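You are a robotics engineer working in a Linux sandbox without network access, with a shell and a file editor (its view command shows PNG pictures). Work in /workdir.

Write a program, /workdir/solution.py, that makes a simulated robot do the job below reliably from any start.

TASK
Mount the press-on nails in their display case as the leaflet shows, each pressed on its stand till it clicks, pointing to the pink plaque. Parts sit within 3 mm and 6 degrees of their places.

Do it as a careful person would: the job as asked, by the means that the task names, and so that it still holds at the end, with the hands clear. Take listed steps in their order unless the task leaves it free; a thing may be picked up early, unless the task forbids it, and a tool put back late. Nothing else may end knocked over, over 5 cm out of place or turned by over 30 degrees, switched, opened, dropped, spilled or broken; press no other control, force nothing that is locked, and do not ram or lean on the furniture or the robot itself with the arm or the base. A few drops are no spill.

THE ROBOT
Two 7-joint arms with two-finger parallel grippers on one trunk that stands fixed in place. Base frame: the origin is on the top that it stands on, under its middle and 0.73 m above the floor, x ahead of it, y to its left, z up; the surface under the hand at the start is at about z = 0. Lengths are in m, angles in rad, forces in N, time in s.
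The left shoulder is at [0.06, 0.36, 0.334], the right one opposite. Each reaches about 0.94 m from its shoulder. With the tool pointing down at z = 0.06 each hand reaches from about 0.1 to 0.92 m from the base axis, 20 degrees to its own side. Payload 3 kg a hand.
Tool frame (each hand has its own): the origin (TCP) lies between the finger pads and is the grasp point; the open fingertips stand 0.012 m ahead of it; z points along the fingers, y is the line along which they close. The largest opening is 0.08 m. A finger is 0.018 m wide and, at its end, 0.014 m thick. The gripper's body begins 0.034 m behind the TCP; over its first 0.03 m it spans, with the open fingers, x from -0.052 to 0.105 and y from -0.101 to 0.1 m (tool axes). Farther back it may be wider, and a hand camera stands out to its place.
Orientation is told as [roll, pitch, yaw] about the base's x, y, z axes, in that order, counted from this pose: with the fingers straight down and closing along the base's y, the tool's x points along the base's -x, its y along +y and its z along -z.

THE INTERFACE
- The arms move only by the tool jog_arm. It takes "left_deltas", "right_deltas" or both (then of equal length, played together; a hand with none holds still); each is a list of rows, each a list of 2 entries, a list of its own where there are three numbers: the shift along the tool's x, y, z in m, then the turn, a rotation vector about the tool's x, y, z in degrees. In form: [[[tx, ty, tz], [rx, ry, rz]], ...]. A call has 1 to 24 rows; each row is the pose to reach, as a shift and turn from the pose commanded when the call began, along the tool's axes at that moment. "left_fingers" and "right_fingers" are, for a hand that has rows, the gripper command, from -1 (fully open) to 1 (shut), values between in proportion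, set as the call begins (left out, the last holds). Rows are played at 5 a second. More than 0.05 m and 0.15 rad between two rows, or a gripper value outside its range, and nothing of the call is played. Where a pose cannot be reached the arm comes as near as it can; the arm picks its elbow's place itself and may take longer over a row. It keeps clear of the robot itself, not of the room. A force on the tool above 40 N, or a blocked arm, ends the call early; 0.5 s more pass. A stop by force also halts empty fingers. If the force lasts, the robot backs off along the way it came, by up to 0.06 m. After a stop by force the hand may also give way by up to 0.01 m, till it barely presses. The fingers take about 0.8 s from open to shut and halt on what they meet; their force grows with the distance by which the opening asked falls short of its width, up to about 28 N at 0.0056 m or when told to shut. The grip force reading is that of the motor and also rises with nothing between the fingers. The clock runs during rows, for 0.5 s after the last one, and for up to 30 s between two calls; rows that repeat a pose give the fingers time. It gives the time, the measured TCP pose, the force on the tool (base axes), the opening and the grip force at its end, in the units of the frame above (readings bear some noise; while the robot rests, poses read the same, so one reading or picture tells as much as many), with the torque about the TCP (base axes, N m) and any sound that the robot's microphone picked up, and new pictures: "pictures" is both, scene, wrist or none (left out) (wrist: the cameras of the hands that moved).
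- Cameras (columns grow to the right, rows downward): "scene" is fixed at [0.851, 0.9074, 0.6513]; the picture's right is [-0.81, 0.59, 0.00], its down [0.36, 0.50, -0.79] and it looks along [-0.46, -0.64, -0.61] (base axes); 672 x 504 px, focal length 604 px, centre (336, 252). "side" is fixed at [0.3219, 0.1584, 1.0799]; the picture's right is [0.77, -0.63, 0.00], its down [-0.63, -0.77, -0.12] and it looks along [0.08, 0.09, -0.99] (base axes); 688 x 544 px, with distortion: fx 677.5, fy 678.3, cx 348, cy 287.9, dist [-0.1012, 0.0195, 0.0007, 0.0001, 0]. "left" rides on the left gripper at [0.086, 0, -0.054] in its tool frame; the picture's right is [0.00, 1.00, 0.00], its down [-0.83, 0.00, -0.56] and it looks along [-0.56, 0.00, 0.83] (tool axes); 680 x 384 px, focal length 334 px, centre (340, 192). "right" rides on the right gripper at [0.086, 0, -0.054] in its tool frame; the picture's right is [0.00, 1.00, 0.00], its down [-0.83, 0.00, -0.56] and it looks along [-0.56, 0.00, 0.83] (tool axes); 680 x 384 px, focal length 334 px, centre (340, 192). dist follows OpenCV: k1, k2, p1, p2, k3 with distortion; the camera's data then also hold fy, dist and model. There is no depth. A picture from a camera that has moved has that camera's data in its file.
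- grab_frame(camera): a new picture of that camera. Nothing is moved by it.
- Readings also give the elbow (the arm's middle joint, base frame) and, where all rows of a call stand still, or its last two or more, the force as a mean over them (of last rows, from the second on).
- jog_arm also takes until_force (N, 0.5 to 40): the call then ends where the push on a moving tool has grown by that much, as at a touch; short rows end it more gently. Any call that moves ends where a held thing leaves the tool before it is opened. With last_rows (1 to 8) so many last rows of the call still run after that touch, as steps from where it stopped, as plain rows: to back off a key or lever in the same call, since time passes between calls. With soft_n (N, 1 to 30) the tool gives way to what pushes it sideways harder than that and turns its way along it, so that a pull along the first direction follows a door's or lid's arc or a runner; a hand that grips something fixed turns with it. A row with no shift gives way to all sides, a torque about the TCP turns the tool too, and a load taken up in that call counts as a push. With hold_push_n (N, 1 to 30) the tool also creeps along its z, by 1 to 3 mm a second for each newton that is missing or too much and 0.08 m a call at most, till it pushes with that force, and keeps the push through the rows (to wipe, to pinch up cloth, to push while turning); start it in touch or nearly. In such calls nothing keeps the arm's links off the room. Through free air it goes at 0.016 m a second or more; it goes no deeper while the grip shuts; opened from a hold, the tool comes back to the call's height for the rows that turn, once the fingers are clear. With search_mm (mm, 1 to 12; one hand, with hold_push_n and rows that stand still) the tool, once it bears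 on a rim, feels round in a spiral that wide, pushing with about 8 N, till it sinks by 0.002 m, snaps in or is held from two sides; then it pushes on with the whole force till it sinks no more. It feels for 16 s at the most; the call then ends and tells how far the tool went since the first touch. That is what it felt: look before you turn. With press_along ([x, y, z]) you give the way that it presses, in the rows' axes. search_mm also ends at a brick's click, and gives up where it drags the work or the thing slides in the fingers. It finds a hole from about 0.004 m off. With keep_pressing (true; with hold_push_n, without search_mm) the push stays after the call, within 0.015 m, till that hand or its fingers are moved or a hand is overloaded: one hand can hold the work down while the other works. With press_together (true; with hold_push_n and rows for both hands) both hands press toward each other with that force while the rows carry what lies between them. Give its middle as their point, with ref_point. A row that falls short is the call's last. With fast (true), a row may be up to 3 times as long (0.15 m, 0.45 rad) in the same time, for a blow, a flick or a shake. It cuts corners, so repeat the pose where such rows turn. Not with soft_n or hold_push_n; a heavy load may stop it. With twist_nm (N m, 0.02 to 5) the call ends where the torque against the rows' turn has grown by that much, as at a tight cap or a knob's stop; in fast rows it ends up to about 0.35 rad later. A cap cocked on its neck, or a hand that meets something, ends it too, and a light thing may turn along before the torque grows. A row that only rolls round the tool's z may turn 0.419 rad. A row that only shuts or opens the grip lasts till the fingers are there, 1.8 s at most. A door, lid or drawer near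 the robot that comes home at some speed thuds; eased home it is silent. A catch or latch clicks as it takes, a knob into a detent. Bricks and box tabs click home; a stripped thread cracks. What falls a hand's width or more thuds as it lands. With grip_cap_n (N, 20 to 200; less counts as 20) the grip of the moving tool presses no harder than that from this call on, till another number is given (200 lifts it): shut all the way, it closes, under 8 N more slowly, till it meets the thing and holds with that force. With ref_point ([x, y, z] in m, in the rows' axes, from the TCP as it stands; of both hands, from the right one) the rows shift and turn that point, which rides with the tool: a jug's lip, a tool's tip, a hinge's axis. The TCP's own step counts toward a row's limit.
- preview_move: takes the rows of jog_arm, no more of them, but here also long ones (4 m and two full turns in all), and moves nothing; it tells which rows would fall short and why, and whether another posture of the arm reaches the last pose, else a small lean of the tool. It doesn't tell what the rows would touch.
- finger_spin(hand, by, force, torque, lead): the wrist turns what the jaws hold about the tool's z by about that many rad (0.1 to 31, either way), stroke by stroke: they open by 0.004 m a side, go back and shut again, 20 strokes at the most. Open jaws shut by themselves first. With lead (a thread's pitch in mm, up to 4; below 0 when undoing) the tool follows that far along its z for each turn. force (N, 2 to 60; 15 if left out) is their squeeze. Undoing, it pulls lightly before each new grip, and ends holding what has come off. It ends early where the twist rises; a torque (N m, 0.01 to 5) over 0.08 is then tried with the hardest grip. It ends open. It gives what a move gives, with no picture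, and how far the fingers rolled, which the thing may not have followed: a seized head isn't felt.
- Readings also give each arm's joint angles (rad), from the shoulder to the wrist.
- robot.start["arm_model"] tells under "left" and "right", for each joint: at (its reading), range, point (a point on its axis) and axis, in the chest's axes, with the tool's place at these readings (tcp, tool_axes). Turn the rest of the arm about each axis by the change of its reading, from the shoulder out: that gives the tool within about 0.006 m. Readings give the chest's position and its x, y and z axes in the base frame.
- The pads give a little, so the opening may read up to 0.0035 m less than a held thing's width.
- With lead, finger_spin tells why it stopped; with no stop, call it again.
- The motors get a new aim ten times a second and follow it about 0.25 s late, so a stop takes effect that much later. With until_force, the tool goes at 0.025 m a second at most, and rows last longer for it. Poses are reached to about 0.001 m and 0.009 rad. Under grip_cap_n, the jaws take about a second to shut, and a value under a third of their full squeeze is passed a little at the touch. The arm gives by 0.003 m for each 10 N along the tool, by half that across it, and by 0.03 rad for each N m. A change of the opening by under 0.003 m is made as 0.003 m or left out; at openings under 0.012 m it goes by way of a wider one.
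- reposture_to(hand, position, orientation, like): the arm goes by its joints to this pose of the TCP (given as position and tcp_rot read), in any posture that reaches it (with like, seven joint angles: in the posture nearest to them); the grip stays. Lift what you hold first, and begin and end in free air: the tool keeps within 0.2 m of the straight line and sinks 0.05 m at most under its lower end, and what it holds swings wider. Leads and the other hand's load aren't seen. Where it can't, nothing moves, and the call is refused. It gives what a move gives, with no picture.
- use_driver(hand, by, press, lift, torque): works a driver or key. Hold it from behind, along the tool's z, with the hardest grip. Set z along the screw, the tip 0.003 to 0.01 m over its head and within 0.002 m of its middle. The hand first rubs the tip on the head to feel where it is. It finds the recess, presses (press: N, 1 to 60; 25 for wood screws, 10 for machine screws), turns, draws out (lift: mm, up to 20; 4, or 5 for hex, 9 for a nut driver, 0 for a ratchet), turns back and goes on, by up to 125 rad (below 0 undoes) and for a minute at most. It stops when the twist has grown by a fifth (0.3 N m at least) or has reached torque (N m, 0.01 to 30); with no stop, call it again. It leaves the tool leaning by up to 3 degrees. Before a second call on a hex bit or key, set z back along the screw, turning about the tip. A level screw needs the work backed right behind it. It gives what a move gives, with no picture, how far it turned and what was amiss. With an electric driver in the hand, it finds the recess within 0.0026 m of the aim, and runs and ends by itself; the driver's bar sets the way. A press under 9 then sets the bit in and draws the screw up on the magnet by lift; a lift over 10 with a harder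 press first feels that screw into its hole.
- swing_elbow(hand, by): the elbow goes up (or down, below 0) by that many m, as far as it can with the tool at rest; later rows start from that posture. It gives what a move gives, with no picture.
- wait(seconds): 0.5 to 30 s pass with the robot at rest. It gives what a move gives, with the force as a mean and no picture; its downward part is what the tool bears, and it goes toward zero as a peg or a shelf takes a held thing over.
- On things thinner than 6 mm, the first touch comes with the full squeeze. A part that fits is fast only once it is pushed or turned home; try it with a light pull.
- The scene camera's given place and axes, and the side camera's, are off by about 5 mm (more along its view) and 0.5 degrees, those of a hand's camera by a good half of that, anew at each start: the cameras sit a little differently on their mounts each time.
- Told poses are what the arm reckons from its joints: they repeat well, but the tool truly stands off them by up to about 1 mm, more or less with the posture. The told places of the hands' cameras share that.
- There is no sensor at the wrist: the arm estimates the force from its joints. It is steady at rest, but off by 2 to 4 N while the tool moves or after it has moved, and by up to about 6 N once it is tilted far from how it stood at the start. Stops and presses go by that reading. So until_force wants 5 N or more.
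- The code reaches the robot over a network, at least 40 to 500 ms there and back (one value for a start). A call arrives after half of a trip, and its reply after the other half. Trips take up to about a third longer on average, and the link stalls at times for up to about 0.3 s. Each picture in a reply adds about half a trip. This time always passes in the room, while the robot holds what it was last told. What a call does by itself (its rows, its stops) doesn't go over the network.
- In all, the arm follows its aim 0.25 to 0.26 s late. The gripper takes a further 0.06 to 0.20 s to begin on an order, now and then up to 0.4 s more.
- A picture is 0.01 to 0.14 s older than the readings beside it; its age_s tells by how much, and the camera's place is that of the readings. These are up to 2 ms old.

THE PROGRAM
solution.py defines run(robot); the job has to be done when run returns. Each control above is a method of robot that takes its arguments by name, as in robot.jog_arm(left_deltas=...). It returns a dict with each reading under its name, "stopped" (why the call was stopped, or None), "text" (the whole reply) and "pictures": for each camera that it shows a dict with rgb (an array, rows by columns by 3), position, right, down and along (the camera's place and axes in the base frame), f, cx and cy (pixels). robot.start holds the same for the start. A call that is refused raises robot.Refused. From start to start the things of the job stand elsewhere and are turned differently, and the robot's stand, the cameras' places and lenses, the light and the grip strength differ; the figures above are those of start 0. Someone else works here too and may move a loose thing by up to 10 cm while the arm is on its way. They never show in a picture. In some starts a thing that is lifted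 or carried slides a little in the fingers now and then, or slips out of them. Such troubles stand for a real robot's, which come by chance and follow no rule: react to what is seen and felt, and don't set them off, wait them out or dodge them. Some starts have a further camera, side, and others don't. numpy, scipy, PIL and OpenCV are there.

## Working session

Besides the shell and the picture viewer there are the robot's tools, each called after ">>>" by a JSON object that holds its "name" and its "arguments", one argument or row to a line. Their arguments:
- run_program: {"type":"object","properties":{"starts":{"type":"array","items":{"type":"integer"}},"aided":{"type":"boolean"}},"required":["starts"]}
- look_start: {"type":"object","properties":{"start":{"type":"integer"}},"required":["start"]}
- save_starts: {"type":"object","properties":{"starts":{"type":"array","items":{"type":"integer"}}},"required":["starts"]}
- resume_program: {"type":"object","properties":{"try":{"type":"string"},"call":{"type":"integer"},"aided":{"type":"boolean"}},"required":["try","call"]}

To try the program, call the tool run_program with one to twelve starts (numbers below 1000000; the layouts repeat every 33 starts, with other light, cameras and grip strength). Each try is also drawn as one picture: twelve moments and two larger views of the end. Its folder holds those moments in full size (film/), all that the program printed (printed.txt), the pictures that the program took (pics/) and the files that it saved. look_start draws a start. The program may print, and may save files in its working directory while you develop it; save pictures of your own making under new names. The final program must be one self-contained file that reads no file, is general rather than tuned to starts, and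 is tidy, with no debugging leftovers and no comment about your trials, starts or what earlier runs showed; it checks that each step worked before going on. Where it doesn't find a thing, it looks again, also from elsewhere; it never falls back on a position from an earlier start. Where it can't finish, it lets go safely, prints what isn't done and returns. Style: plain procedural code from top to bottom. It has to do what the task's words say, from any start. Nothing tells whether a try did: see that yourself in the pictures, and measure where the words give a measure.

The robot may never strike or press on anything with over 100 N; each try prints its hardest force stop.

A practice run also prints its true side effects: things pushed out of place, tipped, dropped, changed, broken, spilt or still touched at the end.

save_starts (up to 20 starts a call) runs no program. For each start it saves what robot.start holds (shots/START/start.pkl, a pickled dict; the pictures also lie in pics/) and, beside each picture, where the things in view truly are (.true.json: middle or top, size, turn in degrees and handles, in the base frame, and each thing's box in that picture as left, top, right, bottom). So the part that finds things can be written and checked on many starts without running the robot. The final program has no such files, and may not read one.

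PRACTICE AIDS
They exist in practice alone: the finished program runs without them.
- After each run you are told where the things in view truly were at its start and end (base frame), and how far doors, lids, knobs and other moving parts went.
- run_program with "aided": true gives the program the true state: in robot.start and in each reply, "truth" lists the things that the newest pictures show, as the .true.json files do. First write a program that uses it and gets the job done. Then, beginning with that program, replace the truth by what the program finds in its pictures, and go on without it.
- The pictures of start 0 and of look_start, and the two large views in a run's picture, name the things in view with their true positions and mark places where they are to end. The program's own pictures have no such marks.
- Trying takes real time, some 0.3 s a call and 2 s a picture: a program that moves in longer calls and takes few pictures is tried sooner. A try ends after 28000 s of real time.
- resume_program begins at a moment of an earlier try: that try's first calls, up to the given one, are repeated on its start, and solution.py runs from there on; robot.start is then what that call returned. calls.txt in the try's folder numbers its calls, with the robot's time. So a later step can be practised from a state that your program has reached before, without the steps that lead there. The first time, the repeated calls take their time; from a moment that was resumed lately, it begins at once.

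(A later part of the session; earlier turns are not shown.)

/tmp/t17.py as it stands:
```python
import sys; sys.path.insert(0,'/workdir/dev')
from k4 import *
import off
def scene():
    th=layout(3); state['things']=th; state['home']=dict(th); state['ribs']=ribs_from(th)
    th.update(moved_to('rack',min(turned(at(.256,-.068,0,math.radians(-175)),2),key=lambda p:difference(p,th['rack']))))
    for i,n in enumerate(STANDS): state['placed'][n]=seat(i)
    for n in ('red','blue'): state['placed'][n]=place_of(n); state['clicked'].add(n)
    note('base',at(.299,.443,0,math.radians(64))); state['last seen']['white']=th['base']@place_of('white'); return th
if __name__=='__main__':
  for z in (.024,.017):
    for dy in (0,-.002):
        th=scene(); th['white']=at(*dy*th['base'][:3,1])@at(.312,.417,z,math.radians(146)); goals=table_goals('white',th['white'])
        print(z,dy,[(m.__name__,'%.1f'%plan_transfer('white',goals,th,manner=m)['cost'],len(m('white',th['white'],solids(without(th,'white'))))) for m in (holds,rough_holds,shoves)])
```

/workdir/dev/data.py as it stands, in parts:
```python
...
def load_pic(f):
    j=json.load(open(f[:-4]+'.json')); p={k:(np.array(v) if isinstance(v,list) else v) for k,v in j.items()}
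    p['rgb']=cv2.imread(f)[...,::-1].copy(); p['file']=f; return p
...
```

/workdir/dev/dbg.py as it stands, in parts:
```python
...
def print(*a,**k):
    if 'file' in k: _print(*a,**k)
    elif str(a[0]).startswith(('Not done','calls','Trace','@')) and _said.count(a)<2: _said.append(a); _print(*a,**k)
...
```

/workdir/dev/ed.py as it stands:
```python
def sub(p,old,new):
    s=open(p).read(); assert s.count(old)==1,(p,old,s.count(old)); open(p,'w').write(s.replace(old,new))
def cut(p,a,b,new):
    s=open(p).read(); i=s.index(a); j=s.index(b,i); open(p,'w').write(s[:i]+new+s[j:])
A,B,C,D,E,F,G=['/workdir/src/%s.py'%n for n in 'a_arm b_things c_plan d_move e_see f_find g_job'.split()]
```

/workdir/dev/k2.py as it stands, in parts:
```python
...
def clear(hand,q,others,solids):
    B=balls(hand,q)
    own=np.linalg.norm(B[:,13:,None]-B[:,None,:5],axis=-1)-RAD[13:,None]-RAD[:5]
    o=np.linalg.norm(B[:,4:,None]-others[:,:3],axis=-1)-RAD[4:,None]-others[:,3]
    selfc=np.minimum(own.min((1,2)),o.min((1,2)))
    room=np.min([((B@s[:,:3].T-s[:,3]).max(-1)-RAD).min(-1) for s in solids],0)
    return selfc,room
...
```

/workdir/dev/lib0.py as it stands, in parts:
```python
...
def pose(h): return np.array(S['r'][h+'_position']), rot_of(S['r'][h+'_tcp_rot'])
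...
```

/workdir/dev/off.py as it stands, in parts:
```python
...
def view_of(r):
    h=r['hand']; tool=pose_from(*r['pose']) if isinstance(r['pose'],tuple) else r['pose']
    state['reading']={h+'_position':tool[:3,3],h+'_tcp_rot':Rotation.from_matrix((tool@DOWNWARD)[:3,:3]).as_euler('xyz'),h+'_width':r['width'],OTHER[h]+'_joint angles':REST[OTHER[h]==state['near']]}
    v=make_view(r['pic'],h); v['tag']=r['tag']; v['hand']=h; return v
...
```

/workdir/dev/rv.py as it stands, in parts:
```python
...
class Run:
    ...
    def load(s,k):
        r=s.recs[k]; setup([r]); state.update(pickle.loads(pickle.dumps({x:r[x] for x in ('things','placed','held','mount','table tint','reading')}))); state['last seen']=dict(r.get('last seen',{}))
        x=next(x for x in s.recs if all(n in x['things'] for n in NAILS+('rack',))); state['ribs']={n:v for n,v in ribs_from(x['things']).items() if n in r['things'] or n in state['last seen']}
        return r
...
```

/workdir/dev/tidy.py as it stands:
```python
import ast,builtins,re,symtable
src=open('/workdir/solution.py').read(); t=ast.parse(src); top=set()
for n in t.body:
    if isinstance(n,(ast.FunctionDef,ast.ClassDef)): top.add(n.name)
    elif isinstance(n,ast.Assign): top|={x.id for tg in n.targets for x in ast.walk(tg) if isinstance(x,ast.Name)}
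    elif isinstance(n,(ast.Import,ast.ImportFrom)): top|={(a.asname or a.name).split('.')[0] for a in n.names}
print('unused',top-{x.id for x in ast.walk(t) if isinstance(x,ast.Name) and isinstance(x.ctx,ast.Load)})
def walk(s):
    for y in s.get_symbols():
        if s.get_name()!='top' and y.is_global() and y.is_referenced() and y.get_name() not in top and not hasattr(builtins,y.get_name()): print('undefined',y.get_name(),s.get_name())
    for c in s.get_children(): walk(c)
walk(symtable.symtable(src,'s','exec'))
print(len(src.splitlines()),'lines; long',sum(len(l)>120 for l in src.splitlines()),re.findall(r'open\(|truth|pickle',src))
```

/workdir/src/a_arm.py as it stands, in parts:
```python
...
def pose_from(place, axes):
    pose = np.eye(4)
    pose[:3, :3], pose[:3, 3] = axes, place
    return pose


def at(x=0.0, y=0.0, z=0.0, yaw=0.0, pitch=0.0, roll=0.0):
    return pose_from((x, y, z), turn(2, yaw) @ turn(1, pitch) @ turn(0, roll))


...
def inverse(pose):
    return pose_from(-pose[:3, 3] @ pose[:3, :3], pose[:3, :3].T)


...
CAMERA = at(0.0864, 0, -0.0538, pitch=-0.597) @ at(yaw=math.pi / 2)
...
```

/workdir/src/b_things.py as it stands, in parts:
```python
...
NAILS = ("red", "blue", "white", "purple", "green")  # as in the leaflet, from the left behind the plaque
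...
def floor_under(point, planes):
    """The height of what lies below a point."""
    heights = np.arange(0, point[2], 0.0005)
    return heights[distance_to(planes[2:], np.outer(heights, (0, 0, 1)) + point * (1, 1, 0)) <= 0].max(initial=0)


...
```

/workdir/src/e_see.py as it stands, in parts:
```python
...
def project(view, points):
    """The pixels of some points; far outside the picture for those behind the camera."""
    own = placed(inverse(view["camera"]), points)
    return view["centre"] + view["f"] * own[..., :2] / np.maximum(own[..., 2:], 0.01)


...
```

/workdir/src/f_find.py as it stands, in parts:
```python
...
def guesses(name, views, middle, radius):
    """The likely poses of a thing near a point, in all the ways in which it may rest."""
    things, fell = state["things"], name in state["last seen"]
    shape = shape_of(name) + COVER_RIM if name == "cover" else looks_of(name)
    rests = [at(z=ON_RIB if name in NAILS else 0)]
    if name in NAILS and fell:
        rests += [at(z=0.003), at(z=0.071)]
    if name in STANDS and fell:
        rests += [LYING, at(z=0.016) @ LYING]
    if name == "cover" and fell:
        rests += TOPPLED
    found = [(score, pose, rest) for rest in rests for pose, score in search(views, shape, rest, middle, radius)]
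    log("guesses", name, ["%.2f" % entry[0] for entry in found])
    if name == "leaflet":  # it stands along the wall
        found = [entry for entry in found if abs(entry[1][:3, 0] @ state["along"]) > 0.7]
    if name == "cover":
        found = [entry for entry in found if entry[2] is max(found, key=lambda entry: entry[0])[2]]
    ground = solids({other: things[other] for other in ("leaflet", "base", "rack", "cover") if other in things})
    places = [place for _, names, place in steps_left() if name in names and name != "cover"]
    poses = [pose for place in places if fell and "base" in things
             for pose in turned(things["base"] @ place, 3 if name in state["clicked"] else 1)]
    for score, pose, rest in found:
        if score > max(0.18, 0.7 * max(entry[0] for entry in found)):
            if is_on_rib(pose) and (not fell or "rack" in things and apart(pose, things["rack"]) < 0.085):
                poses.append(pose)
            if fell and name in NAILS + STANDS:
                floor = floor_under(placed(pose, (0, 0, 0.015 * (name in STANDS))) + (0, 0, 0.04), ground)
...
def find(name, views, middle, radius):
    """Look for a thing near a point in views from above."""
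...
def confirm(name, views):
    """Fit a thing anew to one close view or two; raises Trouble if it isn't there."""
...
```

```bash
cd /workdir; sed -n 1,75p src/e_see.py; awk '/^def (search)\(/{f=1} f{print} /^$/{f=0}' src/e_see.py
```

```text
# ---------------------------------------------------------------- reading pictures

# A tint lies along a stretch of log(red / green), log(blue / green), and within a range of log brightness,
# all counted from the table top's: from, to, spread, darkest, lightest.
TINTS = {"table": ((-0.025, 0.008), (0.05, -0.02), 0.024, -1.0, 1.5),
         "cover": ((-0.08, 0.012), (-0.14, 0.015), 0.022, -0.8, 0.2),
         "white": ((-0.26, 0.045), (-0.15, -0.085), 0.028, -0.55, 1.5),
         "dark": ((-0.22, 0.02), (-0.1, -0.03), 0.07, -5, -0.9),
         "wood": ((0.0, -0.3), (0.12, -0.5), 0.05, -1.4, 1),
         "gold": ((0.1, -0.8), (0.3, -1.5), 0.13, -2, 1),
         "plaque": ((0.2, 0.08), (0.65, 0.38), 0.06, -1.4, 1),
         "red": ((0.7, -0.05), (2.2, 0.4), 0.13, -2.2, 1),
         "blue": ((-0.35, 0.35), (-1.2, 1.0), 0.12, -2, 1),
         "purple": ((0.0, 0.35), (0.5, 1.2), 0.09, -2, 1),
         "green": ((-0.45, -0.15), (-1.7, -0.5), 0.1, -2, 1)}


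def tint_maps(rgb, hand):
    """For each tint, how likely each pixel is to have it."""
    red, green, blue = np.log(cv2.GaussianBlur(rgb, (0, 0), 0.8) + 4).transpose(2, 0, 1)
    colour = np.stack([red - green, blue - green, (red + green + blue) / 3], -1)
    pink = (np.abs(colour[..., 0] + colour[..., 1] - 0.33) < 0.19) & (colour[..., 1] > -0.15) & (colour[..., 2] > 3.6)
    if pink.mean() > 0.06 and not is_held("cover"):
        state["table tint"][hand] = np.median(colour[pink], 0)
    colour -= state["table tint"][hand]
    likely = {}
    for tint, (start, end, spread, darkest, lightest) in TINTS.items():
        stretch = np.float32(end) - np.float32(start)
        off = colour[..., :2] - np.float32(start)
        off -= (off @ stretch / (stretch @ stretch)).clip(0, 1)[..., None] * stretch
        beyond = colour[..., 2].clip(darkest, lightest) - colour[..., 2]
        misfit = (off ** 2).sum(-1) / spread ** 2 + (beyond / 0.12) ** 2
        likely[tint] = (1 + misfit / 6) ** -4
    total = sum(likely.values()) + 0.004
    likely["pale"] = likely["white"] + likely["dark"] * (colour[..., 2] + 1.6).clip(0, 0.5) * 2
    likely["coolness"] = total * (colour[..., 1] + 0.5 * colour[..., 0])
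    green_line = cv2.morphologyEx(colour[..., 1], cv2.MORPH_BLACKHAT, np.ones((15, 15)))
    likely["rim"] = total * ((green_line - 0.04) / 0.08).clip(0, 1)
    return {tint: value / total for tint, value in likely.items()}


def project(view, points):
    """The pixels of some points; far outside the picture for those behind the camera."""
    own = placed(inverse(view["camera"]), points)
    return view["centre"] + view["f"] * own[..., :2] / np.maximum(own[..., 2:], 0.01)


def sample(image, pixels):
    return cv2.remap(image, pixels.astype(np.float32), None, cv2.INTER_LINEAR)


def blank_out(view, points, margin=2):
    """Leave the part of a picture that these points span out of account."""
    ahead = points[placed(inverse(view["camera"]), points)[:, 2] > 0.012]
    if len(ahead) > 2:
        hull = cv2.convexHull(project(view, ahead).round().astype(np.int32))
        cv2.fillConvexPoly(view["open"], hull, 0)
        cv2.polylines(view["open"], [hull], True, 0, 2 * margin)


def nail_white(view):
    """How likely each pixel is to be a nail's white; against the base's cream lining it is told by its cooler shade."""
    tints, off_base = view["tints"], view["open"].copy()
    if "base" in state["things"]:
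        blank_out(dict(view, open=off_base), placed(state["things"]["base"], points_of("base")))
    lining = tints["coolness"][(off_base == 0) & (tints["white"] > 0.5)]
    if len(lining) < 100:
        return tints["pale"]
    return tints["pale"] * ((tints["coolness"] - np.median(lining) - 0.004) / 0.02).clip(np.maximum(off_base, 0.15), 1)


def make_view(picture, hand):
    """A hand's picture with its camera's pose, its tints and the part that the robot doesn't hide."""
def search(views, shape, posture, middle, radius):
    """The three likeliest poses of a shape near a point, best first, with their scores; posture is how it rests."""
    extent = max(np.linalg.norm(placed(posture, points)[:, :2], axis=1).max() for _, points, _ in shape)
    cell = 0.005 if extent > 0.2 else 0.002
    marks = np.arange(-radius - extent, radius + extent, cell)
    grid = np.stack(np.meshgrid(middle[0] + marks, middle[1] + marks), -1)
    tinted = {tint: np.min([from_above(views, tint, np.insert(grid, 2, height, -1)) for height in heights], 0)
              for tint, (heights, _) in stencils(shape, posture, cell).items()}
    tinted = {tint: cv2.morphologyEx(shares, cv2.MORPH_CLOSE, np.ones((3, 3))) for tint, shares in tinted.items()}
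    yaws = np.linspace(0, 2 * math.pi, 1 if extent < 0.012 else 24 if extent < 0.05 else 72, endpoint=False)
    best, best_yaw = np.full(grid.shape[:2], -1.0), np.zeros(grid.shape[:2])
    for yaw in yaws:
        score = sum(cv2.filter2D(tinted[tint], -1, weights, borderType=cv2.BORDER_CONSTANT)
                    for tint, (_, weights) in stencils(shape, at(yaw=yaw) @ posture, cell).items())
        best_yaw[score > best] = yaw
        best = np.maximum(best, score)
    inward = grid @ state["inward"][:2]
    best[(np.linalg.norm(grid - middle[:2], axis=-1) > radius) | (inward < TABLE_EDGE) | (inward > WALL)] = -1
    found = []
    for _ in range(3):
        peak = np.unravel_index(best.argmax(), best.shape)
        found.append((at(*grid[peak], yaw=best_yaw[peak]) @ posture, best[peak]))
        best[np.linalg.norm(grid - grid[peak], axis=-1) < max(0.02, extent / 3)] = -1
    return found
```

```bash
cd /workdir; cat > /tmp/t18.py <<'E'
import sys,json; sys.path.insert(0,'/workdir/dev'); sys.path.insert(0,'/tmp')
from t17 import *
def view(k):
    f=glob.glob('/workdir/runs/085_start927/pics/%d_*.png'%k)[0]; j=json.load(open(f[:-3]+'json')); h='left' if 'left' in f else 'right'
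    cam=pose_from(j['position'],Rotation.from_matrix(np.c_[j['right'],j['down'],j['along']]).as_matrix())
    tool=cam@inverse(CAMERA)
    return view_of(dict(hand=h,pose=tool,width=.08,pic=load_pic(f),tag=k))
def lg(*a,**k): print('  ',*a)
if __name__=='__main__':
  ks=sorted(int(f.split('/')[-1].split('_')[0]) for f in glob.glob('/workdir/runs/085_start927/pics/*.png') if '/000_' not in f)
  th=scene(); T=np.array([.312,.417,.02]); near=[]
  for k in [k for k in ks if k>405]:
    j=json.load(open(glob.glob('/workdir/runs/085_start927/pics/%d_*.json'%k)[0]))
    if j['position'][2]<.35: near.append((k,np.round(j['position'],2).tolist()))
  print(near)
  ims=[]
  for ks in ((411,413),(406,),(409,)):
    th=scene(); th.pop('white'); vs=[view(k) for k in ks]; off.log=lambda *a,**k:None; confirm('base',vs); vs=[view(k) for k in ks]; off.log=lg
    find('white',vs,np.array([.299,.443,0]),.2); print(ks,'white' in th and (th['white'][:3,3]-T)*1000)
    for v in vs:
        x,y=project(v,T).astype(int); r=int(v['f']*.04/np.linalg.norm(v['camera'][:3,3]-T)); c=lambda im:cv2.resize(im[y-r:y+r,x-r:x+r],(300,300))
        ims.append(np.vstack([c(v['rgb'][...,::-1]),c(np.dstack([v['tints']['snow'],v['tints']['snow']+v['tints']['plaque'],v['tints']['snow']+v['tints']['red']])*255)]))
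  cv2.imwrite('/tmp/v.png',np.hstack(ims).clip(0,255).astype(np.uint8))
E
python3 /tmp/t18.py 2>&1 | cut -c1-900
```

```text
[(406, [0.25, 0.47, 0.23]), (409, [0.43, 0.49, 0.2]), (411, [0.34, 0.49, 0.3]), (413, [0.26, 0.4, 0.3]), (429, [0.1, 0.49, 0.3]), (432, [0.34, 0.48, 0.29]), (434, [0.26, 0.41, 0.29]), (442, [0.11, 0.48, 0.3]), (444, [0.34, 0.48, 0.29]), (446, [0.26, 0.41, 0.29]), (452, [0.1, 0.49, 0.3]), (468, [-0.1, 0.25, 0.3]), (471, [0.33, 0.48, 0.29]), (473, [0.26, 0.41, 0.29]), (476, [-0.02, 0.24, 0.3]), (479, [0.33, 0.48, 0.29]), (482, [0.26, 0.41, 0.29]), (509, [0.33, 0.48, 0.29]), (511, [0.26, 0.41, 0.29]), (517, [0.1, 0.49, 0.3]), (531, [0.4, 0.57, 0.3]), (533, [0.32, 0.49, 0.3]), (535, [0.33, 0.48, 0.29]), (537, [0.26, 0.4, 0.29]), (541, [0.3, 0.39, 0.23]), (550, [0.39, 0.53, 0.3]), (552, [0.3, 0.44, 0.3]), (554, [0.35, 0.46, 0.3]), (556, [0.27, 0.38, 0.3]), (558, [0.35, 0.46, 0.3]), (560, [0.27, 0.38, 0.3]), (577, [0.1, 0.49, 0.3])]
   guesses white ['0.36', '0.28', '0.26', '0.34', '0.33', '0.29', '0.72', '0.23', '0.21']
   fits white ['0.11', '0.11', '0.00', '0.00', '0.00', '0.00']
(411, 413) False
   guesses white ['0.48', '0.47', '0.43', '0.48', '0.46', '0.45', '0.59', '0.57', '0.39']
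   fits white ['0.14', '0.11', '0.17', '0.20', '0.19', '0.18', '0.15', '0.19', '0.21', '0.21', '0.19', '0.17', '0.31', '0.16', '0.21', '0.16', '0.18', '0.17', '0.26', '0.24', '0.22', '0.21', '0.46', '0.40', '0.37', '0.43', '0.21', '0.27', '0.28', '0.29', '0.21', '0.28', '0.26', '0.28']
   found white
(406,) [ 76.58  46.47 -17.01]
   guesses white ['0.49', '0.46', '0.40', '0.49', '0.48', '0.40', '0.53', '0.47', '0.42']
   fits white ['0.06', '0.05', '0.00', '0.00', '0.00', '0.00', '0.26', '0.26', '0.27', '0.23', '0.23', '0.21', '0.23', '0.19', '0.21', '0.19', '0.35', '0.26', '0.23', '0.22', '0.21', '0.22', '0.11', '0.11', '0.14', '0.20', '0.00', '0.00', '0.00', '0.00', '0.14', '0.13', '0.13', '0.14', '0.00', '0.00', '0.00', '0.00']
(409,) False
```

View /tmp/v.png

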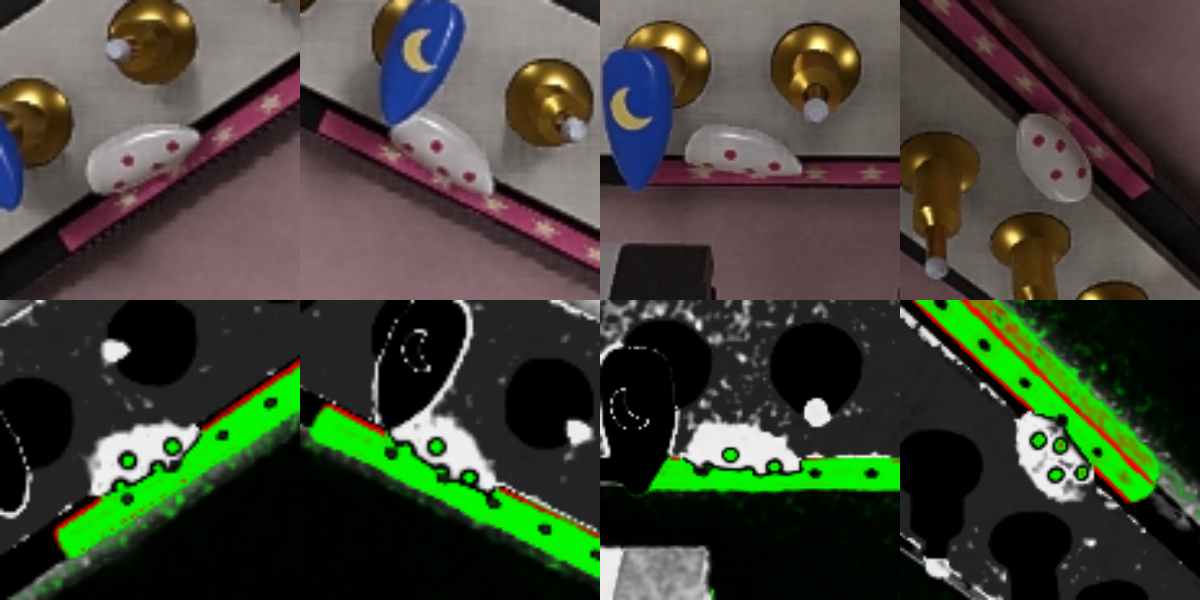

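```bash
cd /workdir; cat > /tmp/e5.py <<'E'
import sys; sys.path.insert(0,'/workdir/dev')
from ed import *
sub(F,'rests += [at(z=0.003), at(z=0.071)]','rests += [at(z=0.003), at(z=0.02), at(z=0.071)]')
sub(F,'''    places = [place for _, names''','''    if name in NAILS and fell:  # it can't hang in the air
        found = [(score, pose, rest) for score, pose, rest in found
                 if pose[2, 3] < floor_under(pose[:3, 3], ground) + 0.035]
    places = [place for _, names''')
E
python3 /tmp/e5.py; cat > /tmp/t19.py <<'E'
import sys; sys.path.insert(0,'/tmp')
from t18 import *
T=np.array([.312,.417,.02])
for ks in ((411,413),(432,434),(444,446),(471,473),(509,511),(531,533),(550,552),(554,556),(558,560)):
    th=scene(); th.pop('white'); vs=[view(k) for k in ks]; off.log=lambda *a,**k:None; confirm('base',vs); vs=[view(k) for k in ks]; L=[]; off.log=lambda *a,**k:L.append(a)
    find('white',vs,np.array([.299,.443,0]),.2); print(ks,L[0][2][::3],max(L[1][2],default=0),'white' in th and ((th['white'][:3,3]-T)*1000,th['white'][2,2].round()))
    if 'white' in th:
        L.clear()
        try: confirm('white',[view(541)])
        except Trouble as e: print(e)
        print('    ',L[-1][:3])
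ims=[]
for k in (541,550,554,429):
    ims.append(view(k)['rgb'][...,::-1])
cv2.imwrite('/tmp/v.png',np.vstack([np.hstack(ims[:2]),np.hstack(ims[2:])]).astype(np.uint8))
E
python3 /tmp/t19.py 2>&1 | cut -c1-200; awk '$2>895 && $2<945{printf "%s:%s ",$1,substr($4,1,4)}' runs/085_start927/calls.txt
```

```text
(411, 413) ['0.36', '0.34', '0.39', '0.72'] 0.35 False
(432, 434) ['0.38', '0.40', '0.43', '0.28'] 0.41 (array([ 0.9 , -0.93,  3.97]), np.float64(1.0))
     ('confirm', 'white', 'agreement 0.32')
(444, 446) ['0.38', '0.40', '0.44', '0.28'] 0.43 (array([ 0.66, -1.1 ,  3.47]), np.float64(1.0))
     ('confirm', 'white', 'agreement 0.33')
(471, 473) ['0.39', '0.39', '0.42', '0.24'] 0.42 (array([-0.69, -1.75,  3.97]), np.float64(1.0))
     ('confirm', 'white', 'agreement 0.33')
(509, 511) ['0.39', '0.38', '0.41', '0.25'] 0.39 (array([-1.09, -1.62,  3.98]), np.float64(1.0))
     ('confirm', 'white', 'agreement 0.33')
(531, 533) ['0.39', '0.39', '0.37', '0.30'] 0.45 (array([ 0.46, -1.52,  3.96]), np.float64(1.0))
     ('confirm', 'white', 'agreement 0.33')
(550, 552) ['0.36', '0.38', '0.39', '0.22'] 0.44 (array([-1.32, -0.77,  3.97]), np.float64(1.0))
     ('confirm', 'white', 'agreement 0.33')
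(554, 556) ['0.37', '0.39', '0.40', '0.65'] 0.38 (array([-1.43, -1.49,  3.97]), np.float64(1.0))
     ('confirm', 'white', 'agreement 0.33')
(558, 560) ['0.37', '0.40', '0.42', '0.27'] 0.39 (array([-1.28, -2.46,  3.99]), np.float64(1.0))
     ('confirm', 'white', 'agreement 0.33')
464:repo 465:grab 466:repo 467:grab 468:repo 469:grab 470:repo 471:grab 472:repo 473:grab 474:repo 475:grab 476:repo 477:grab 478:repo 479:grab 480:repo 481:jog_ 482:grab 483:jog_ 484:jog_ 485:jog_ 486:jog_ 487:jog_ 488:jog_ 489:jog_ 490:repo 491:grab 492:repo 493:grab 
```

View /tmp/v.png

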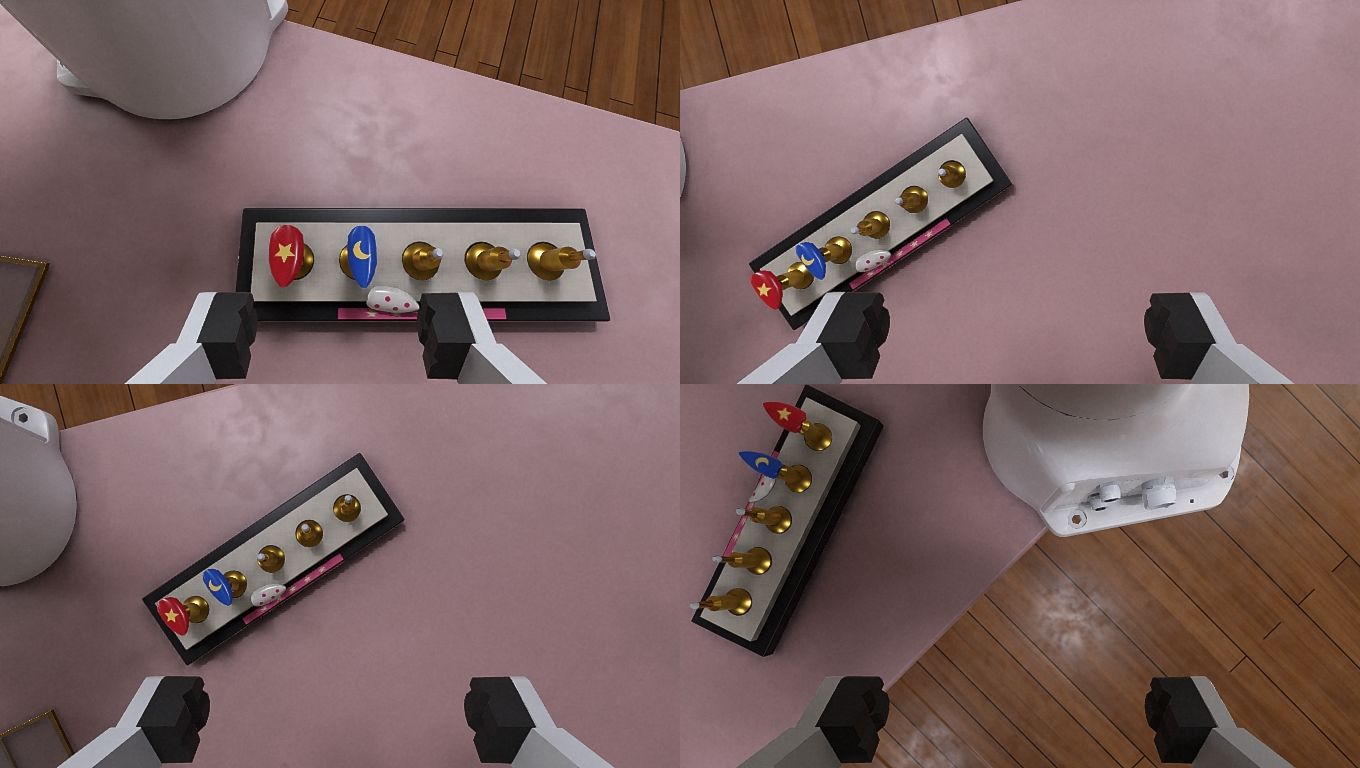

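```bash
cd /workdir && cp solution.py old/solution_debug_last.py && cp old/solution_085.py solution.py && cmp solution.py old/solution_085.py && python3 -m py_compile solution.py && wc solution.py && python3 dev/tidy.py; echo "--- file/debug use:"; grep -nE "open\(|np\.load|pickle|imwrite|imread|\.save\(|truth|\blog\(|start [0-9]|trial" solution.py; echo "--- prints:"; grep -n "print(" solution.py; echo "--- imports:"; grep -nE "^(import|from) " solution.py; ls
```

```text
  2233  14098 109318 solution.py
unused set()
2233 lines; long 0 []
--- file/debug use:
1012:# A tint lies along a stretch of log(red / green), log(blue / green), and within a range of log brightness,
1029:    red, green, blue = np.log(cv2.GaussianBlur(rgb, (0, 0), 0.8) + 4).transpose(2, 0, 1)
1405:    greenness = np.log((view["rgb"][..., 1] + 4) / (view["rgb"][..., 0] + 4))
--- prints:
2190:        print(trouble)
2226:            print(f"{step}: {trouble}")
2233:        print("Not done: " + ", ".join(step for step, _, _ in steps_left()))
--- imports:
2:import collections
3:import itertools
4:import math
6:import cv2
7:import numpy as np
8:from scipy.sparse.csgraph import dijkstra
9:from scipy.spatial.transform import Rotation
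__pycache__
dev
old
pics
runs
shots
solution.py
src
start0
```

```bash
cd /workdir && d=$(find . -maxdepth 3 -type d -name "*085*" | grep -v old | sort); echo "$d"; for x in $d; do find $x -maxdepth 2 -name "*.py" | while read f; do cmp $f old/solution_085.py && echo "same: $f"; done; find $x -maxdepth 2 -name printed.txt | sort | while read f; do echo "== $f"; tail -n 14 $f | cut -c1-160; done; done
```

```text
./runs/085_start917
./runs/085_start924
./runs/085_start927
./runs/085_start928
./runs/085_start933
./runs/085_start942
./runs/085_start943
./runs/085_start945
./runs/085_start949
./runs/085_start950
./runs/085_start952
./runs/085_start955
same: ./runs/085_start917/solution.py
== ./runs/085_start917/printed.txt
red nail: the red sits badly in the fingers
same: ./runs/085_start924/solution.py
== ./runs/085_start924/printed.txt
stand in hole 1: the base isn't where it was
same: ./runs/085_start927/solution.py
== ./runs/085_start927/printed.txt
red nail: the red sits badly in the fingers
blue nail: the blue sits badly in the fingers
white nail: the white isn't in its place
white nail: the white is out of reach
white nail: the white is out of reach
white nail: the white is out of reach
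white nail: the white is out of reach
white nail: can't find the white
white nail: the white is out of reach
white nail: can't find the white
white nail: can't find the white
Not done: white nail, purple nail, green nail, cover
same: ./runs/085_start928/solution.py
== ./runs/085_start928/printed.txt
stand in hole 3: the stand 4 sits badly in the fingers
stand in hole 5: the stand 3 slipped out of the fingers
same: ./runs/085_start933/solution.py
== ./runs/085_start933/printed.txt
white nail: the white sits badly in the fingers
same: ./runs/085_start942/solution.py
== ./runs/085_start942/printed.txt
stand in hole 5: the right hand fell short: out of reach
blue nail: the blue sits badly in the fingers
green nail: the green sits badly in the fingers
green nail: the green isn't where it was
same: ./runs/085_start943/solution.py
== ./runs/085_start943/printed.txt
white nail: there is no stand under the white nail
purple nail: the purple sits badly in the fingers
purple nail: the purple isn't in its place
green nail: the white isn't in its place
green nail: the green isn't in its place
same: ./runs/085_start945/solution.py
== ./runs/085_start945/printed.txt
stand in hole 5: the stand 2 slipped out of the fingers
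stand in hole 5: there is no clear way for the left arm
white nail: the white slipped out of the fingers
white nail: the white slipped out of the fingers
white nail: the cover isn't where it was
same: ./runs/085_start949/solution.py
== ./runs/085_start949/printed.txt
white nail: the white slipped out of the fingers
green nail: the green slipped out of the fingers
green nail: the white isn't in its place
green nail: the green is out of reach
same: ./runs/085_start950/solution.py
== ./runs/085_start950/printed.txt
stand in hole 2: the stand 0 slipped out of the fingers
stand in hole 2: the cover isn't where it was
stand in hole 4: the stand 3 isn't where it was
red nail: the red isn't in its place
blue nail: the cover slipped out of the fingers
same: ./runs/085_start952/solution.py
== ./runs/085_start952/printed.txt
stand in hole 3: the base isn't where it was
stand in hole 5: the stand 2 doesn't go in
stand in hole 5: the stand 2 doesn't go in
stand in hole 5: the stand 2 slipped out of the fingers
red nail: the red isn't in its place
red nail: the right hand fell short: stopped in row 4 (right hand): the force on the tool changed by as much as was asked; the commanded pose now lies on the ro
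red nail: the fingers didn't get the red
red nail: the right hand fell short: stopped in row 4 (right hand): the force on the tool changed by as much as was asked; the commanded pose now lies on the ro
red nail: the right hand fell short: stopped in row 5 (right hand): the force on the tool changed by as much as was asked; the commanded pose now lies on the ro
red nail: the red slipped out of the fingers
blue nail: the blue sits badly in the fingers
purple nail: the purple sits badly in the fingers
cover: the purple isn't in its place
same: ./runs/085_start955/solution.py
== ./runs/085_start955/printed.txt
```

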